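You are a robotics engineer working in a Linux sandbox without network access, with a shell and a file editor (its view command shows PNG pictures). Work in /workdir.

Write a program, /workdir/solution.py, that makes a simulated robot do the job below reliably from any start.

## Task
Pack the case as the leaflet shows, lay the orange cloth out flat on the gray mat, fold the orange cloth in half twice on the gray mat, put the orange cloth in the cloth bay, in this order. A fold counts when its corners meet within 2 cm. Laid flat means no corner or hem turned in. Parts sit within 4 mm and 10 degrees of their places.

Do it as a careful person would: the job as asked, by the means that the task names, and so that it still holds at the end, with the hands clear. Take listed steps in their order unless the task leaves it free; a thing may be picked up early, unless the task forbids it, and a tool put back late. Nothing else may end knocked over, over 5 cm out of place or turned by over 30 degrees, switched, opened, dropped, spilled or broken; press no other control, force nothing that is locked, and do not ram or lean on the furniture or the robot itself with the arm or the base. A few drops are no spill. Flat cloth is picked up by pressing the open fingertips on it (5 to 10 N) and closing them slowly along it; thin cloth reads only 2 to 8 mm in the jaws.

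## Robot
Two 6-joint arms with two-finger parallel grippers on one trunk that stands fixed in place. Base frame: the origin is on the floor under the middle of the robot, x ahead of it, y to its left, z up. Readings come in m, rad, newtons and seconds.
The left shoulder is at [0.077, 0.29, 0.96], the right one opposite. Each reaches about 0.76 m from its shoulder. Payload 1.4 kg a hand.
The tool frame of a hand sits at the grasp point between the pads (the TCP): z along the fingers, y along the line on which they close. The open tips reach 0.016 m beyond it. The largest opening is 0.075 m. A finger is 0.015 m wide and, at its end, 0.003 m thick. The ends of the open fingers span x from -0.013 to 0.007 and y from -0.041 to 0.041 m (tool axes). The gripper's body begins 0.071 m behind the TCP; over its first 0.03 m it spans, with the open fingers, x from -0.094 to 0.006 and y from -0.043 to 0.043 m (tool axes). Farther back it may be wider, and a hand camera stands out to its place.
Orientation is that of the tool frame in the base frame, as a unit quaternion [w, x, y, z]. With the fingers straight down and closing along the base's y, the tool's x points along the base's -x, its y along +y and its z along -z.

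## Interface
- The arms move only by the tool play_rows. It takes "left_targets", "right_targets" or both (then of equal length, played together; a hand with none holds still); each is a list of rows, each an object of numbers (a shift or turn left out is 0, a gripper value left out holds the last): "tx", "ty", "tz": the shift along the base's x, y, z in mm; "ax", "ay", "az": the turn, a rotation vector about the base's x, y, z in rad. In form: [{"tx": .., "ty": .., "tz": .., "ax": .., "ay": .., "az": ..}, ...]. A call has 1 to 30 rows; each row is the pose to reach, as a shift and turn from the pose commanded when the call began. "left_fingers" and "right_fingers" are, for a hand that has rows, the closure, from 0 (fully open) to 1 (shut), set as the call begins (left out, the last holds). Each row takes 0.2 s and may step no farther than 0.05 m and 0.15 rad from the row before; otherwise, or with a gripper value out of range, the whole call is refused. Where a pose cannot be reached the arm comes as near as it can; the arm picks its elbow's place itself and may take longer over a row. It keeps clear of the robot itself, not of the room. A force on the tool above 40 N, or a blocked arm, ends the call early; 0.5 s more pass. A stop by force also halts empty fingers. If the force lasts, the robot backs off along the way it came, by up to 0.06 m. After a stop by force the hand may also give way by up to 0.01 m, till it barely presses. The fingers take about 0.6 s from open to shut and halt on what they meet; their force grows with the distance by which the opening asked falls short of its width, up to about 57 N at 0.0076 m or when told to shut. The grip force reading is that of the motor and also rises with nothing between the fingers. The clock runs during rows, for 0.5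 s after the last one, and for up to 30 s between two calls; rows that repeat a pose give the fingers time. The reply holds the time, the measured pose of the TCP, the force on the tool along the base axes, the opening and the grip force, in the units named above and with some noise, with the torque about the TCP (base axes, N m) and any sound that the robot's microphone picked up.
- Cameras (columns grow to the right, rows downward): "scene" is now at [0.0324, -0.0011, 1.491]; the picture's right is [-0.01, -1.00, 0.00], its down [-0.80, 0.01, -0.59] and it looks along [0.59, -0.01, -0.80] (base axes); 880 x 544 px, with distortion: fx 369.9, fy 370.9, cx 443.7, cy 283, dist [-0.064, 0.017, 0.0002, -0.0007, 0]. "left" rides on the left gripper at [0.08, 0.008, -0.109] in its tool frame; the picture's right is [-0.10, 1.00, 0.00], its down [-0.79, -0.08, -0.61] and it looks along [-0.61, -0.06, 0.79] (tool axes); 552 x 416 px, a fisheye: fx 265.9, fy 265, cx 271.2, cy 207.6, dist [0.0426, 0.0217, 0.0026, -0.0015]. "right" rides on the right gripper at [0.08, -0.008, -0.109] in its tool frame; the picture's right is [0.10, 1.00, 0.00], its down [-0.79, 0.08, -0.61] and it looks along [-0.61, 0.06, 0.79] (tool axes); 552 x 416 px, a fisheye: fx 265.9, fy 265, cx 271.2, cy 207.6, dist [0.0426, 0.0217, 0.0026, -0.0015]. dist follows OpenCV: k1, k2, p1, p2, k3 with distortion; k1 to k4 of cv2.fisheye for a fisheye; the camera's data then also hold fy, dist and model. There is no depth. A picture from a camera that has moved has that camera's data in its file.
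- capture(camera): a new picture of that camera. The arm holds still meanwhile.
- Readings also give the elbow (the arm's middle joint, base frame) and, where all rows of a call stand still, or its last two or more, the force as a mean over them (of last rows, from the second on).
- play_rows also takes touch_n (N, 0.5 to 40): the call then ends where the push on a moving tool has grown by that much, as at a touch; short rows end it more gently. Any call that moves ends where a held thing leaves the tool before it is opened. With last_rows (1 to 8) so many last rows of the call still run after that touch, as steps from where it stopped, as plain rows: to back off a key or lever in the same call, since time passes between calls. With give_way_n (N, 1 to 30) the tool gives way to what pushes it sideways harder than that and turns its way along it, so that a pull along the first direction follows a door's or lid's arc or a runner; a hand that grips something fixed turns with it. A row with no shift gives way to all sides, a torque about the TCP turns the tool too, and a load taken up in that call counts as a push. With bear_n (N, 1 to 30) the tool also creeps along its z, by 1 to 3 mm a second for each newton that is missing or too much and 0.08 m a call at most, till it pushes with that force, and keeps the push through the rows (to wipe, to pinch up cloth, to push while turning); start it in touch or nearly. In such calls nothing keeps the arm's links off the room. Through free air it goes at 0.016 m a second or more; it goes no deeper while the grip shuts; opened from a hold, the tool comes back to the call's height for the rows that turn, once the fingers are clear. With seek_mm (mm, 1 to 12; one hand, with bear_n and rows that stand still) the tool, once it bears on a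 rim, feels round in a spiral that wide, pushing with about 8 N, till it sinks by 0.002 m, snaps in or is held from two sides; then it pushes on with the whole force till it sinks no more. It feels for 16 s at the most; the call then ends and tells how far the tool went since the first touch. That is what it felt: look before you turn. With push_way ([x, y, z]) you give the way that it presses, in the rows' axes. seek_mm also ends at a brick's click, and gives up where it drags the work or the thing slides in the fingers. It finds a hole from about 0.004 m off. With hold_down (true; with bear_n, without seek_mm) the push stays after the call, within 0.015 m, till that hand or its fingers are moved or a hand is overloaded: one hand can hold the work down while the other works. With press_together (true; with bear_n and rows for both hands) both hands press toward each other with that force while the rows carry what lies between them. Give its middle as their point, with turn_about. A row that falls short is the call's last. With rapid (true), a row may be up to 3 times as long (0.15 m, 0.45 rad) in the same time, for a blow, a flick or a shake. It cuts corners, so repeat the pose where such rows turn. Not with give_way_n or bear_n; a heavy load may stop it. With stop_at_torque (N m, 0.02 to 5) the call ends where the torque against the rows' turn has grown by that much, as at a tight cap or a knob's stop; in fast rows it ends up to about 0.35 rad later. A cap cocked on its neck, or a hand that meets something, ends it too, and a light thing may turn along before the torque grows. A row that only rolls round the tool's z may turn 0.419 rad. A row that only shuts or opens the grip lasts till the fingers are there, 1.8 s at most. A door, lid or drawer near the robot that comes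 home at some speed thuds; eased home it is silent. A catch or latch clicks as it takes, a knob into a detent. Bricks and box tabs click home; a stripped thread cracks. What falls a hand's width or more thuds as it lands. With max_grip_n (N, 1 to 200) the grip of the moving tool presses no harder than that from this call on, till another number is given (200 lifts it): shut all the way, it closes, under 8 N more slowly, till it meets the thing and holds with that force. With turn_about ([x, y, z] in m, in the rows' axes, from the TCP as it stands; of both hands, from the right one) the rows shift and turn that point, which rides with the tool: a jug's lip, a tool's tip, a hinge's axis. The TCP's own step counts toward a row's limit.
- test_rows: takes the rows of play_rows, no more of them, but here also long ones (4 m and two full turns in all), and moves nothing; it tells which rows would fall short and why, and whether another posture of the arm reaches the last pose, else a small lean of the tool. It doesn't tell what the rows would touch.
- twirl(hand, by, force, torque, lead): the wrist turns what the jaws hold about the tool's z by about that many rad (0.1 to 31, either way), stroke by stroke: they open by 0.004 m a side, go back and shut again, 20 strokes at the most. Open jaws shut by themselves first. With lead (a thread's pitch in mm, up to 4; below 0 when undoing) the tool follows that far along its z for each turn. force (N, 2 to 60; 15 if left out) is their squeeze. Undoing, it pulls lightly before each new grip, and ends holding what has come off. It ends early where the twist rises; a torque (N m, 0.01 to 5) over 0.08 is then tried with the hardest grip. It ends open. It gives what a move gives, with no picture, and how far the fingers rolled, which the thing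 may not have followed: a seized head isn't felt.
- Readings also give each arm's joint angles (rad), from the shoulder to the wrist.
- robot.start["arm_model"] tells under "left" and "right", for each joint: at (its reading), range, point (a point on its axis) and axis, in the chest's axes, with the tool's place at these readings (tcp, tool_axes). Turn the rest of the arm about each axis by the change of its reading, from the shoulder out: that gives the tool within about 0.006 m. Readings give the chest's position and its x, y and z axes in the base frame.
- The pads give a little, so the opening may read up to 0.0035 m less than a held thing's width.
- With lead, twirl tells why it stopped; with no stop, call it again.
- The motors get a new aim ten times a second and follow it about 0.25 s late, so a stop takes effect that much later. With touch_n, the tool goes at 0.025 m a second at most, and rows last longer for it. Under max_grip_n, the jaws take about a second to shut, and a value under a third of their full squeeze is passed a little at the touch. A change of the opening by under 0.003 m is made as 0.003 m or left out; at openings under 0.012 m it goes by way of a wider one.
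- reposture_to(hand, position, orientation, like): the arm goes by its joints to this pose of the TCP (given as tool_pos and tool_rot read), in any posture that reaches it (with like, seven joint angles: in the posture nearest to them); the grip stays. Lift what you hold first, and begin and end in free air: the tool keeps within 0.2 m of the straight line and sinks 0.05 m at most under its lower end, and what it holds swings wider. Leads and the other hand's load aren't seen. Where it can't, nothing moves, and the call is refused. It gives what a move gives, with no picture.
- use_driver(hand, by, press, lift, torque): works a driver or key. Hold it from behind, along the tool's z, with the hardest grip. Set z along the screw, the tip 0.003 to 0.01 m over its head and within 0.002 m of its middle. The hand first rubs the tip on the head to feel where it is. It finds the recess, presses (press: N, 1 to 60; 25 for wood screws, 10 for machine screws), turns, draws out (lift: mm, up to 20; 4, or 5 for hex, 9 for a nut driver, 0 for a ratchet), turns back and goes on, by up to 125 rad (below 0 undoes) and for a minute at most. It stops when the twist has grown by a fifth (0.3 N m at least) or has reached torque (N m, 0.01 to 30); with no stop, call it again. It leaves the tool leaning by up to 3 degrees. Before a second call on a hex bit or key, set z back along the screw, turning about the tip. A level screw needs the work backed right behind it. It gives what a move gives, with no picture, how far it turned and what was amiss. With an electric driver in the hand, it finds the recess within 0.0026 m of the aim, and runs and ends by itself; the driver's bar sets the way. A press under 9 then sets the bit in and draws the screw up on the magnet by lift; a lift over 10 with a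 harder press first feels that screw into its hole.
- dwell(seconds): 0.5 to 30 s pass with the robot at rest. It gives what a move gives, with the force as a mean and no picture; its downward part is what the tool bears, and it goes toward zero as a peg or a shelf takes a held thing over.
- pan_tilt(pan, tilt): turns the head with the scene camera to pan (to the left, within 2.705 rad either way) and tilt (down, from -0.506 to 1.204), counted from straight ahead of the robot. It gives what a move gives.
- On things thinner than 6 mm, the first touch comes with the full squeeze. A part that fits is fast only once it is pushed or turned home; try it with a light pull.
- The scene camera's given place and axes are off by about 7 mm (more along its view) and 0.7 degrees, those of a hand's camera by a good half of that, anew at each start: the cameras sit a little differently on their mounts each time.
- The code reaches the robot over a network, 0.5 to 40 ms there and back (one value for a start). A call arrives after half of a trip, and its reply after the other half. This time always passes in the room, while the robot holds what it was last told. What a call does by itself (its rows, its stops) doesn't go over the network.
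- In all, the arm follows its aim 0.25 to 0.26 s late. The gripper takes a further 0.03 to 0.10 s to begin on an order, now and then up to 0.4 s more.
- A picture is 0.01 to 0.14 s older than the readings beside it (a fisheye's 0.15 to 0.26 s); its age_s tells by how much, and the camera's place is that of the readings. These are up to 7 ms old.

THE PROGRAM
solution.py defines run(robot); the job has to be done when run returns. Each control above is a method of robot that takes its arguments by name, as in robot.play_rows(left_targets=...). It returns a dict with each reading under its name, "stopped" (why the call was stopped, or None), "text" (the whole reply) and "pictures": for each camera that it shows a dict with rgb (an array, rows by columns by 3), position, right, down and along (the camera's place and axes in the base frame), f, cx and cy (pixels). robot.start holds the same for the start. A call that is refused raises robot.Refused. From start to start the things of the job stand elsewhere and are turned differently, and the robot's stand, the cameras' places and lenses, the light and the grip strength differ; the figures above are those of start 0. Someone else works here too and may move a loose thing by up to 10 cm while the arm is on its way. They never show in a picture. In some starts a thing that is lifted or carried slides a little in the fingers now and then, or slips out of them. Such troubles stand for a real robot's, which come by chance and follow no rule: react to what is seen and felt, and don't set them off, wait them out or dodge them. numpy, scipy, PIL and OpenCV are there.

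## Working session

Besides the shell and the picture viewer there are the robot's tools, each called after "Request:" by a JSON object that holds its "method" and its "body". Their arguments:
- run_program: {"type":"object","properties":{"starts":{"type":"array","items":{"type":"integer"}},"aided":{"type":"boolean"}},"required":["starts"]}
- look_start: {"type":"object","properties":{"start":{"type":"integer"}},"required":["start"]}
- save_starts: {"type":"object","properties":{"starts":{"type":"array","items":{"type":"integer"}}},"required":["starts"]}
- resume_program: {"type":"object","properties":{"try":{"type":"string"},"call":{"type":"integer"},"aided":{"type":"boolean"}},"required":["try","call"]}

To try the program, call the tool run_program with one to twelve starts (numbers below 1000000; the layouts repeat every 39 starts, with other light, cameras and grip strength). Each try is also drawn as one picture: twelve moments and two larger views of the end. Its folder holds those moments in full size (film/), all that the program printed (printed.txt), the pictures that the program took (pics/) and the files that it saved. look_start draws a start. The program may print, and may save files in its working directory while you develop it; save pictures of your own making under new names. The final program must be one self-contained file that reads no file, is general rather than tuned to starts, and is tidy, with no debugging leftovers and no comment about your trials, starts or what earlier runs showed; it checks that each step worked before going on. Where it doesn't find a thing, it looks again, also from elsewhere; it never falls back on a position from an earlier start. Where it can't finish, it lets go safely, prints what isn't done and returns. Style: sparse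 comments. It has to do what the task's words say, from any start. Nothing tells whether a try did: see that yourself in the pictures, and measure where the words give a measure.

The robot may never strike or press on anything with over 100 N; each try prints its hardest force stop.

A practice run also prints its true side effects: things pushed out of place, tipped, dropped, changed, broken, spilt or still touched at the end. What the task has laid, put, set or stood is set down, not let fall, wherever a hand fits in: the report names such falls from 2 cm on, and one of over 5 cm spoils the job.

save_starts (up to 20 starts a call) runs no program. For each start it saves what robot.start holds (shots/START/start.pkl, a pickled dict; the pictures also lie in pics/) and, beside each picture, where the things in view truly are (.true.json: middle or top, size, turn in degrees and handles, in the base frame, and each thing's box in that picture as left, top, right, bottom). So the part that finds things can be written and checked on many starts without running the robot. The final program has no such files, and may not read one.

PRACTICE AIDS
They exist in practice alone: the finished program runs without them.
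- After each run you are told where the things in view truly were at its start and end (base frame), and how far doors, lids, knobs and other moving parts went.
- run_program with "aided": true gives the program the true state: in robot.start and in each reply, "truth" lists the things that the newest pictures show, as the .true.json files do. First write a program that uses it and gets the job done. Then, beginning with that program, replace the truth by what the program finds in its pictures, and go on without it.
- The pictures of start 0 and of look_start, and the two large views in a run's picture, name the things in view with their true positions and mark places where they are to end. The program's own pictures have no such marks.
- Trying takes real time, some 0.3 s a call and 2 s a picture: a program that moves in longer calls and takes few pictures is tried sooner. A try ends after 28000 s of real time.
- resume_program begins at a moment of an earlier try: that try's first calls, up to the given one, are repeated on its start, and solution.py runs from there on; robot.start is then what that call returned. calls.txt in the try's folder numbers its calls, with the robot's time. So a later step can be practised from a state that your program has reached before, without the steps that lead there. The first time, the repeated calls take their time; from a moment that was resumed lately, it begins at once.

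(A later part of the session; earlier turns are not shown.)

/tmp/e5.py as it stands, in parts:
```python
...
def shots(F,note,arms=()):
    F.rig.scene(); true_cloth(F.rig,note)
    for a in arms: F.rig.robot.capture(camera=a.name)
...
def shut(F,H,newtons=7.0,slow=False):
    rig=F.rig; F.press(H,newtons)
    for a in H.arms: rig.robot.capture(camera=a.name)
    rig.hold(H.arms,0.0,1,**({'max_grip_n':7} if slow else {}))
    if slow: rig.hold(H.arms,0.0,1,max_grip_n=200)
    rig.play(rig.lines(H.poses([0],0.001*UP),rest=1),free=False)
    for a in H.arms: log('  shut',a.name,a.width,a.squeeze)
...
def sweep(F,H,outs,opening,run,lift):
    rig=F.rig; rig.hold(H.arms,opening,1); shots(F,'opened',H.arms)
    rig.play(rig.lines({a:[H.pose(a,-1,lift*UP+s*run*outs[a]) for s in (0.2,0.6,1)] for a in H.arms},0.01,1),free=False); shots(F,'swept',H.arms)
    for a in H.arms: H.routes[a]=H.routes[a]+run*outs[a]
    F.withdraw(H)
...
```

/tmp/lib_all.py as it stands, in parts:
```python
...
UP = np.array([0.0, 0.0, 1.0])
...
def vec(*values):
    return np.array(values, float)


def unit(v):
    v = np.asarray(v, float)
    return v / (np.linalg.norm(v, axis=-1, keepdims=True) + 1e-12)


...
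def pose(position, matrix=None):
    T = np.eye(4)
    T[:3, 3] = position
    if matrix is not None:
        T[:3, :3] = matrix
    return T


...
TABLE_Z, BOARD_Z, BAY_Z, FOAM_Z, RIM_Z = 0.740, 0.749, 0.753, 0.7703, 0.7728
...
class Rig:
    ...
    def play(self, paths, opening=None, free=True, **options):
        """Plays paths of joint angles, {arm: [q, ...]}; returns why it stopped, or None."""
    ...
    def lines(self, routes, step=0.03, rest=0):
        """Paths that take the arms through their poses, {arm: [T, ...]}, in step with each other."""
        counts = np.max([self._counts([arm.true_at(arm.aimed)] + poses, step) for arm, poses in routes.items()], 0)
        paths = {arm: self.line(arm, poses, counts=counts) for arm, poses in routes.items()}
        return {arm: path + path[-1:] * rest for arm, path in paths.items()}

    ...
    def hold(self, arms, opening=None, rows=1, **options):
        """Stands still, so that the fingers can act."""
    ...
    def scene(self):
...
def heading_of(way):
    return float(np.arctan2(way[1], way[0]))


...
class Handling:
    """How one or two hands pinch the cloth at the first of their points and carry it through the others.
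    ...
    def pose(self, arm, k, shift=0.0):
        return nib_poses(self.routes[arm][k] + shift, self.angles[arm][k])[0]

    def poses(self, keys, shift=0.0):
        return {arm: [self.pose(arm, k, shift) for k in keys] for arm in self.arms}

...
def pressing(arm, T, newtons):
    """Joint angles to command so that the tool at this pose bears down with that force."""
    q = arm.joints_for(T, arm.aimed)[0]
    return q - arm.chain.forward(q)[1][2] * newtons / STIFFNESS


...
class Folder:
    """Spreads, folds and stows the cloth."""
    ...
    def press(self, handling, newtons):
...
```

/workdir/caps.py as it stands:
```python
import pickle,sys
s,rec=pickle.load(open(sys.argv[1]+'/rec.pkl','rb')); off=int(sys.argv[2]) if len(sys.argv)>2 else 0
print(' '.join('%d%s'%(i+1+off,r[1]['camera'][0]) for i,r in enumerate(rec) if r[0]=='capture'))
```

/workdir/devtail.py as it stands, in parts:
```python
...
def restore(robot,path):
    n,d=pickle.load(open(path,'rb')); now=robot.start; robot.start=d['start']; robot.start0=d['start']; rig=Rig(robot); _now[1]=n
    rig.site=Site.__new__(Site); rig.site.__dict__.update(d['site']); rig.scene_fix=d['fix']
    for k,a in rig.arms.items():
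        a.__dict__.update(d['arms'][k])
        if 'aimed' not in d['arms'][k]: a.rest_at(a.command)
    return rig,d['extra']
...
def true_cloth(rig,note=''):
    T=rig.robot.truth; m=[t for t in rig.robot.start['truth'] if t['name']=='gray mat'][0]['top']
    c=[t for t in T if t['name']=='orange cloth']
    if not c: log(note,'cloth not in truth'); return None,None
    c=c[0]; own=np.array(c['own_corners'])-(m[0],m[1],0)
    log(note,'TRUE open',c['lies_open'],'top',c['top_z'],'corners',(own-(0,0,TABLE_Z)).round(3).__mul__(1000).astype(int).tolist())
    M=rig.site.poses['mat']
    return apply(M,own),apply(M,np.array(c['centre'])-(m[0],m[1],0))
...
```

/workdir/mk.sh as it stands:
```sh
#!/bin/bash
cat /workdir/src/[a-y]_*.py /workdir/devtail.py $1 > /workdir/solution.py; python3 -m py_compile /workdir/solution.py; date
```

View /workdir/v/a.png

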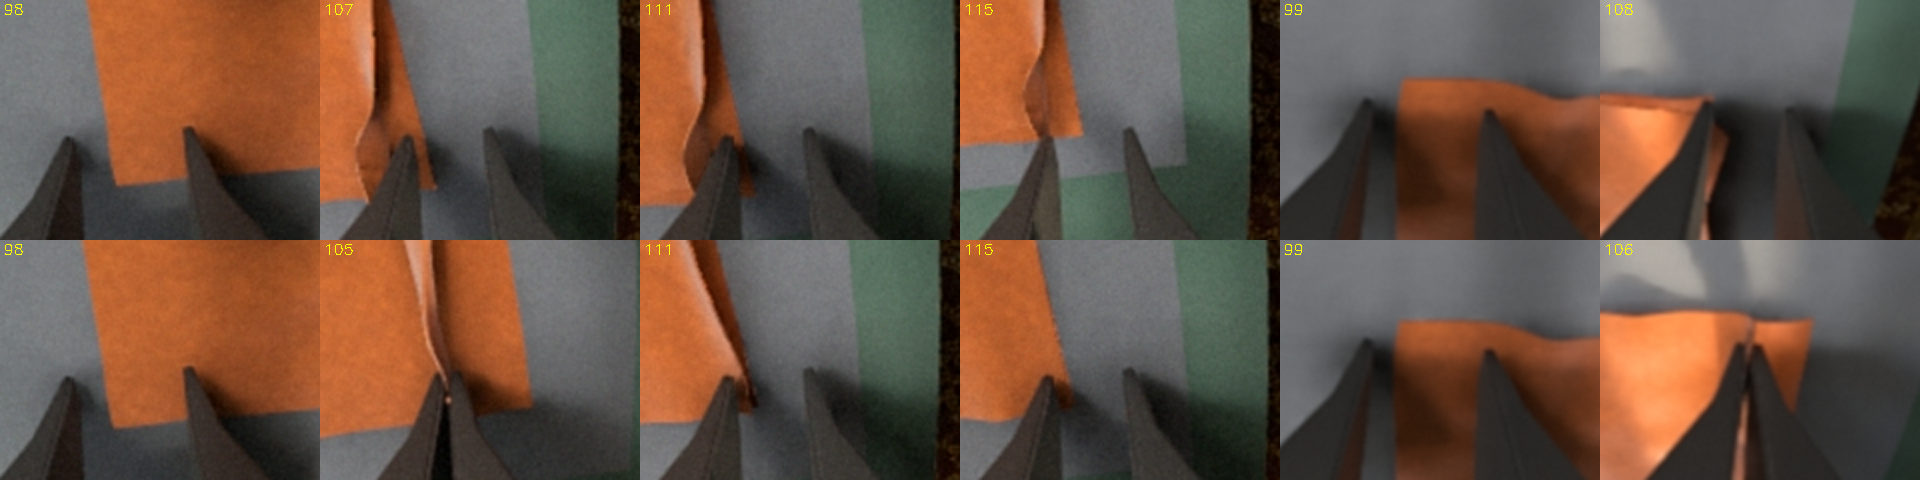

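```bash
cd /workdir
cat > /tmp/x.py <<'E'
def pat(F,arm,p,heading,opening,newtons):
    rig=F.rig; H=Handling(F.room,{arm:[p]},{arm:heading},opening=opening,slack=0.15); F.press(H,newtons); shots(F,'pressing',[arm])
    rig.play(rig.lines(H.poses([0],0.05*UP),0.02,1),free=False); shots(F,'patted',[arm]); return H
def experiment(robot):
    rig,_=restore(robot,'/workdir/runs/024_start7/cp_f2.pkl'); F=Folder(rig); L,R=rig.left,rig.right
    rig.scene(); own=true_cloth(rig)[0]; c=own[3]*(1,1,0)+TABLE_Z*UP; d=unit(vec(1,-1,0))
    pat(F,L,c+0.022*d+0.004*UP,heading_of(d),0.022,5)
    H=Handling(F.room,{L:[c+0.026*d+0.004*UP]},{L:heading_of(d)},slack=0.15); shut(F,H,5); shots(F,'repinched',H.arms)
    rig.play({L:[pressing(L,H.pose(L,0,-0.004*UP),3)]*2},free=False); rig.hold([L],0.034,1); shots(F,'opened',H.arms)
    rig.play(rig.lines(H.poses([0],0.05*UP),0.02,1),free=False); shots(F,'set',[L])
    rig.hold([L],None,30); shots(F,'later',[L])
E
cat /tmp/common.py /tmp/x.py > /tmp/e5.py; ./mk.sh /tmp/e5.py
```

```text
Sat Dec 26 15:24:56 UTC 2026
```

Request:
{"method": "resume_program", "body": {"try": "runs/024_start7", "call": 144, "aided": true}}

```text
start 7: the program ran to its end; ended at 259 s after 31 calls; force stops 0; side effects: none; picture: runs/029_start7/film.png
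truly, at the start (base frame, m): splicing block middle [0.474, -0.631, 0.755], turned 26.0 degrees; leader roll middle [0.389, -0.611, 0.748], turned 139.0 degrees; leader roll middle [0.383, -0.499, 0.757], turned -84.0 degrees; splicing roll middle [0.292, -0.558, 0.753], turned -172.0 degrees; head brush middle [0.461, -0.47, 0.784], turned 12.0 degrees; oil bottle middle [0.252, -0.619, 0.777], turned -132.0 degrees; head cleaner bottle middle [0.519, -0.488, 0.787], turned -111.0 degrees; swab tube middle [0.355, -0.419, 0.788], turned 50.0 degrees; orange cloth middle [0.414, 0.115, 0.757], its own corners [[0.416, 0.23, 0.741], [0.421, 0.134, 0.741], [0.478, 0.009, 0.741], [0.332, 0.11, 0.741]], 27% lying open; gray mat top [0.395, 0.04, 0.74], turned -90.0 degrees; cloth bay top [0.458, -0.282, 0.753], turned -90.0 degrees; case board middle [0.395, -0.36, 0.744], turned -90.0 degrees; tape care case middle [0.395, -0.282, 0.774], turned -90.0 degrees
truly, at the end (base frame, m): splicing block middle [0.474, -0.631, 0.755], turned 26.0 degrees; leader roll middle [0.389, -0.611, 0.748], turned 139.0 degrees; leader roll middle [0.383, -0.499, 0.757], turned -84.0 degrees; splicing roll middle [0.292, -0.558, 0.753], turned -172.0 degrees; head brush middle [0.461, -0.47, 0.784], turned 12.0 degrees; oil bottle middle [0.252, -0.619, 0.777], turned -132.0 degrees; head cleaner bottle middle [0.519, -0.488, 0.787], turned -111.0 degrees; swab tube middle [0.355, -0.419, 0.788], turned 50.0 degrees; orange cloth middle [0.289, 0.147, 0.744], its own corners [[0.229, 0.207, 0.744], [0.222, 0.213, 0.742], [0.238, 0.205, 0.751], [0.232, 0.211, 0.741]], 26% lying open; gray mat top [0.395, 0.04, 0.74], turned -90.0 degrees; cloth bay top [0.458, -0.282, 0.753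], turned -90.0 degrees; tape care case middle [0.395, -0.282, 0.774], turned -90.0 degrees; case board middle [0.395, -0.36, 0.744], turned -90.0 degrees; case leaflet middle [0.683, -0.161, 0.873], turned -87.0 degrees
```

```bash
cd /workdir; for r in runs/029*; do echo $r; grep -v -e carried -e pressed $r/log.txt | cut -c1-190 | tail -22; python3 caps.py $r 144; done
```

```text
runs/029_start7
[145 0s]  TRUE open 0.2500 top 0.7670 corners [[-161, 166, 10], [-162, 173, 11], [-154, 164, 24], [-161, 169, 2]]
[145 0s] pinch [('left', [-147, 151], [0.79, -0.15, 0.0], [0.79, -0.15, 0.0], np.float64(0.0))] cost 0.0278
[151 234s] pressing TRUE open 0.2600 top 0.7670 corners [[-164, 166, 1], [-168, 173, 1], [-161, 168, 2], [-161, 169, 0]]
[154 235s] patted TRUE open 0.2500 top 0.7670 corners [[-163, 166, 6], [-165, 173, 6], [-159, 167, 16], [-161, 169, 2]]
[155 235s] pinch [('left', [-145, 148], [0.79, -0.15, 0.0], [0.79, -0.15, 0.0], np.float64(0.0))] cost 0.0278
[163 248s]   shut left 0.0021 8.5000
[164 248s] repinched TRUE open 0.2400 top 0.7620 corners [[-162, 161, 2], [-167, 163, 1], [-149, 152, 4], [-158, 165, 1]]
[168 250s] opened TRUE open 0.2600 top 0.7650 corners [[-167, 167, 2], [-175, 172, 2], [-145, 161, 4], [-163, 171, 1]]
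[171 252s] set TRUE open 0.2600 top 0.7640 corners [[-166, 167, 4], [-173, 173, 2], [-157, 165, 11], [-163, 171, 1]]
[174 259s] later TRUE open 0.2600 top 0.7640 corners [[-166, 167, 4], [-173, 173, 2], [-157, 165, 11], [-163, 171, 1]]
[175 259s] wall 87.9212
145s 148l 151s 152l 154s 155l 158l 161l 164s 165l 168s 169l 171s 172l 174s 175l
```

```bash
cd /workdir && ls && wc -l src/*.py && cat mk.sh
```

```text
__pycache__
caps.py
dev.py
devtail.py
last.sh
mk.sh
ol.py
osheet.py
pics
py.sh
rsheet.py
runs
sheet.py
shots
solution.py
src
start0
truth.py
v
   246 src/a_geom.py
   268 src/b_edges.py
   421 src/c_arm.py
   131 src/d_parts.py
   168 src/e_find.py
   157 src/f_plan.py
   387 src/g_pack.py
   150 src/h_pinch.py
    68 src/i_outline.py
   169 src/j_cloth.py
  2165 total
#!/bin/bash
cat /workdir/src/[a-y]_*.py /workdir/devtail.py $1 > /workdir/solution.py; python3 -m py_compile /workdir/solution.py; date
```

```bash
cd /workdir && cat src/h_pinch.py src/i_outline.py
```

```text
NIB, JAWS = vec(0.0, 0.0, 0.014), 0.03
STIFFNESS = vec(75, 75, 75, 15, 15, 15)
# The hand as balls (tool x, y, z, radius), and the arm's as shares of its links (link, share, radius).
HAND_BALLS = np.array([(x, y, -0.085, 0.026) for x in (-0.076, -0.044, -0.012) for y in (-0.032, 0.0, 0.032)]
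                      + [(-0.044, 0, -0.135, 0.04), (-0.03, 0, -0.045, 0.038), (-0.008, 0, -0.008, 0.022),
                         (0.045, 0, -0.118, 0.01), (0.086, 0, -0.116, 0.016)])
ARM_BALLS = ((0, 0.3, 0.055), (0, 0.65, 0.055), (1, 0.0, 0.055), (1, 0.35, 0.045), (1, 0.7, 0.045), (2, 0.0, 0.05),
             (2, 1.0, 0.053))
RADII = np.r_[HAND_BALLS[:, 3], [ball[2] for ball in ARM_BALLS]].astype(np.float32)
LEANS, ROLLS = (-0.3, -0.15, 0.0, 0.15, 0.3, 0.45, 0.6, 0.72), (-0.5, -0.25, 0.0, 0.25, 0.5)


def heading_of(way):
    return float(np.arctan2(way[1], way[0]))


def towards(angle):
    return vec(np.cos(angle), np.sin(angle), 0.0)


def nib_poses(point, angles):
    """For rows of yaw, lean and roll: the tool's poses that have the lowest edge of the shut fingertips at the point."""
    R = Rotation.from_euler("ZYX", np.reshape(angles, (-1, 3)) * (1, -1, -1)).as_matrix() @ DOWN
    T = np.tile(np.eye(4), (len(R), 1, 1))
    T[:, :3, :3] = R
    T[:, :3, 3] = point - R @ NIB - (R[:, 2] @ (FINGER_FACE[:2] - NIB).T).min(1)[:, None] * UP
    return T


def balls_of(arm, T):
    """The middles of the balls that stand for the arm, for each of the tool's poses."""
    joints = arm.chain.postures(T)[2]
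    links = [joints[:, k] * (1 - share) + joints[:, k + 1] * share for k, share, _ in ARM_BALLS]
    hand = HAND_BALLS[:, :3] @ T[:, :3, :3].transpose(0, 2, 1) + T[:, None, :3, 3]
    return np.concatenate([hand, np.stack(links, 1)], 1).astype(np.float32)


def arms_apart(first, second):
    """The least gap between two arms, for each pose of the one with each of the other."""
    a, b = first.reshape(-1, 3) - first[0, 0], second.reshape(-1, 3) - first[0, 0]
    distance = np.sqrt(np.maximum(dot(a, a)[:, None] + dot(b, b) - 2 * a @ b.T, 0))
    return (distance.reshape(len(first), len(RADII), len(second), -1) - RADII[:, None, None] - RADII).min((1, 3))


class Stances:
    """The ways in which a hand can have its tips at a point: rows of yaw, lean and roll, each with its cost."""

    def __init__(self, arm, point, angles, cost):
        self.arm, self.point = arm, point
        T = nib_poses(point, angles)
        q, bend, _ = arm.chain.postures(T)
        q = q - arm.errors[:6]
        margin = np.minimum(np.minimum(q - arm.chain.limits[:, 0], arm.chain.limits[:, 1] - q).min(1), bend - 0.34)
        cost = cost + 0.4 * (np.maximum(0.3 - margin, 0) / 0.25) ** 2
        keep = np.flatnonzero(margin > 0.07)
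        keep = keep[np.argsort(cost[keep])][:120]
        self.angles, self.T, self.cost = angles[keep], T[keep], cost[keep]

    def sound(self, k, room, opening, rise):
        T = self.T[k]
        return (room.clearance(T, opening, room.around(self.point, 0.3))[0] > 0.009 and room.over_case(T, opening)
                and self.arm.ease(T) > 0 and (not rise or self.arm.ease(shifted(T, rise * UP)) > -0.03))


def best_stances(choices, room, opening, rise=0.0):
    """The cheapest stance of each hand that keeps it clear of the room and the other arm, and the cost of them."""
    if not all(len(choice.cost) for choice in choices):
        return None, np.inf
    total = choices[0].cost[:, None] + (choices[1].cost if len(choices) > 1 else 0.0)
    if len(choices) > 1:
        apart = arms_apart(*(balls_of(choice.arm, choice.T) for choice in choices))
        total = np.where(apart > 0.02, total + (np.maximum(0.045 - apart, 0) / 0.02) ** 2, np.inf)
    while np.isfinite(total.min()):
        picks = np.unravel_index(np.argmin(total), total.shape)
        unsound = [n for n, choice in enumerate(choices) if not choice.sound(picks[n], room, opening, rise)]
        if not unsound:
            return [choice.angles[k] for choice, k in zip(choices, picks)], float(total.min())
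        for n in unsound:
            np.moveaxis(total, n, 0)[picks[n]] = np.inf
    return None, np.inf


class Handling:
    """How one or two hands pinch the cloth at the first of their points and carry it through the others.

    closings are the headings along which the fingers should close, turns how far the cloth has turned at each point;
    held gives the stances of hands that hold it already."""

    def __init__(self, room, routes, closings=None, turns=None, held=None, opening=JAWS, slack=0.45):
        self.arms, self.opening, self.cost = list(routes), opening, np.inf
        self.routes = {arm: np.array(route) for arm, route in routes.items()}
        self.count = len(self.routes[self.arms[0]])
        self.turns = turns or {arm: np.zeros(self.count) for arm in self.arms}
        starts = [([held[arm] for arm in self.arms], 0.0)] if held else self._starts(room, closings, slack)
        for first, cost in starts:
            angles, cost = self._follow(room, first, cost)
            if cost < self.cost:
                self.cost, self.angles = cost, {arm: np.array(angles)[:, n] for n, arm in enumerate(self.arms)}

    def _starts(self, room, closings, slack):
        grid = np.array(list(itertools.product(np.linspace(-slack, slack, 7), LEANS, (0.0,))))
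        cost = (grid[:, 0] / slack) ** 2 + (grid[:, 1] / 0.9) ** 2
        choices = [[Stances(arm, self.routes[arm][0], grid + (wrap(closings[arm] + turn), 0, 0), cost)
                    for turn in (-np.pi / 2, np.pi / 2)] for arm in self.arms]
        return sorted((best_stances(both, room, self.opening, 0.03) for both in itertools.product(*choices)),
                      key=lambda start: start[1])

    def _follow(self, room, first, total):
        angles = [first]
        for k in range(1, self.count):
            if total >= self.cost:
                return None, np.inf
            choices, last = [], k == self.count - 1
            for n, arm in enumerate(self.arms):
                wanted, before = vec(first[n][0] + self.turns[arm][k], 0, 0), angles[-1][n]
                steps = np.r_[-0.8, -0.4, -0.2, 0, 0.2, 0.4, 0.8, wanted[0] - before[0] + vec(-0.3, -0.15, 0, 0.15, 0.3)]
                options = np.array(list(itertools.product(before[0] + steps[np.abs(steps) < 1.1], LEANS, ROLLS)))
                change = options - before - (self.turns[arm][k] - self.turns[arm][k - 1], 0, 0)
                cost = ((options - wanted) / ((0.6, 0.9, 0.3) if last else (0.8, 1.0, 0.7))) ** 2 + (change / 0.9) ** 2
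                choices.append(Stances(arm, self.routes[arm][k], options, cost.sum(1)))
            picks, cost = best_stances(choices, room, self.opening if last else 0.0, 0.03 * last)
            angles.append(picks)
            total += cost * (1 if last else 1 / self.count)
        return angles, total

    def pose(self, arm, k, shift=0.0):
        return nib_poses(self.routes[arm][k] + shift, self.angles[arm][k])[0]

    def poses(self, keys, shift=0.0):
        return {arm: [self.pose(arm, k, shift) for k in keys] for arm in self.arms}

    def above(self, room, k, height, back=0.0):
        """Poses over one of the points, drawn back toward the shoulders, turned as little as may be from those there."""
        grid = np.array(list(itertools.product((-0.3, 0, 0.3), LEANS, ROLLS)))
        choices = []
        for arm in self.arms:
            options = grid + (self.angles[arm][k][0], 0, 0)
            way = (self.routes[arm][k] - arm.base) * (1, 1, 0)
            point = self.routes[arm][k] + height * UP - unit(way) * np.clip(norm(way) - 0.27, 0, back)
            choices.append(Stances(arm, point, options, np.sum((options - self.angles[arm][k]) ** 2, 1) / 0.2))
        picks = best_stances(choices, room, self.opening)[0] or [self.angles[arm][k] for arm in self.arms]
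        return {choice.arm: nib_poses(choice.point, row)[0] for choice, row in zip(choices, picks)}


def pressing(arm, T, newtons):
    """Joint angles to command so that the tool at this pose bears down with that force."""
    q = arm.joints_for(T, arm.aimed)[0]
    return q - arm.chain.forward(q)[1][2] * newtons / STIFFNESS


def line_through(points):
    """The middle of some points, the way in which they run from first to last, and how far they stray from it."""
    middle = points.mean(0)
    _, spreads, axes = np.linalg.svd(points - middle, full_matrices=False)
    return middle, axes[0] * np.sign(axes[0] @ (points[-1] - points[0])), spreads[1] / np.sqrt(len(points))


def crossing(first, second):
    steps = np.linalg.lstsq(np.c_[first[1], -second[1]], second[0] - first[0], rcond=None)[0]
    return first[0] + steps[0] * first[1]


class Corner:
    """A point of an outline, with the straight sides that meet there; flaw is low for a corner of the hem."""

    def __init__(self, rim, index):
        self.index, self.tip = index, rim[index]
        lines = [line_through(rim.take(index + way * np.arange(6, 34), 0, mode="wrap")) for way in (-1, 1)]
        self.sides = [line[1] for line in lines]
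        self.inward = unit(sum(self.sides))
        self.angle = float(np.arccos(np.clip(self.sides[0] @ self.sides[1], -1, 1)))
        self.blunt = norm(crossing(*lines) - self.tip)
        self.point = crossing(*lines) if self.blunt < 0.006 else self.tip
        self.flaw = abs(self.angle - np.pi / 2) / 0.35 + max(self.blunt - 0.003, 0) / 0.004 + sum(
            line[2] for line in lines) / 0.002


def orange_in(view, site, xs, ys, z):
    """Which points of a level plane the view shows as cloth, and which it shows at all."""
    shade, seen = from_above(view, shades(view, site), z, xs, ys)
    orange = seen & (shade[..., 1] > 0.33) & (shade[..., 2] < 0.1 - 0.6 * shade[..., 1])
    orange = cv2.morphologyEx(orange.astype(np.uint8), cv2.MORPH_OPEN, np.ones((3, 3)))
    return cv2.morphologyEx(orange, cv2.MORPH_CLOSE, np.ones((5, 5))) > 0, seen


class Outline:
    """The cloth's rim on the table as some views show it: points a millimetre apart, anticlockwise."""

    def __init__(self, views, site, z=TABLE_Z + 0.001):
        middle = site.poses["mat"][:3, 3]
        xs, ys = middle[0] + np.arange(-0.26, 0.3, 0.001), middle[1] + np.arange(-0.56, 0.44, 0.001)
        self.masks, self.grid = [orange_in(view, site, xs, ys, z) for view in views], (xs, ys)
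        orange, seen = self.masks[0][0].astype(np.uint8), self.masks[0][1]
        found = max(cv2.findContours(orange, cv2.RETR_EXTERNAL, cv2.CHAIN_APPROX_NONE)[0], key=cv2.contourArea,
                    default=np.zeros((1, 1, 2), np.int32))
        self.area, self.corners = cv2.contourArea(found) * 1e-6, []
        if self.area < 0.001:
            return
        cells = found[:, 0, ::-1]
        rim = ndimage.gaussian_filter1d(np.c_[xs[cells[:, 0]], ys[cells[:, 1]], np.full(len(cells), TABLE_Z)], 1.0, 0,
                                        mode="wrap")
        rim = np.vstack([rim, rim[:1]])[::1 if np.sum(np.cross(rim, np.roll(rim, -1, 0))[:, 2]) > 0 else -1]
        along = np.r_[0, np.cumsum(np.linalg.norm(np.diff(rim, axis=0), axis=1))]
        self.rim = np.column_stack([np.interp(np.arange(0, along[-1], 0.001), along, rim[:, k]) for k in range(3)])
        self.middle = self.rim.mean(0)
        cells = np.round((self.rim[:, :2] - (xs[0], ys[0])) / 0.001).astype(int)
        self.free = ndimage.minimum_filter(seen, 9, mode="constant")[cells[:, 0], cells[:, 1]]
        back, on = (unit(np.roll(self.rim, way * 16, 0) - self.rim) for way in (1, -1))
        sharp = np.where(np.cross(on, back)[:, 2] > 0, dot(back, on), -1)
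        peaks = (sharp == ndimage.maximum_filter1d(sharp, 25, mode="wrap")) & (sharp > -0.8)
        clear = ndimage.minimum_filter1d(self.free, 41, mode="wrap")
        self.corners = [Corner(self.rim, index) for index in np.flatnonzero(peaks & clear)]

    def between(self, first, second):
        """The rim from one corner on to another."""
        return self.rim.take(first.index + np.arange((second.index - first.index) % len(self.rim) + 1), 0, mode="wrap")
```

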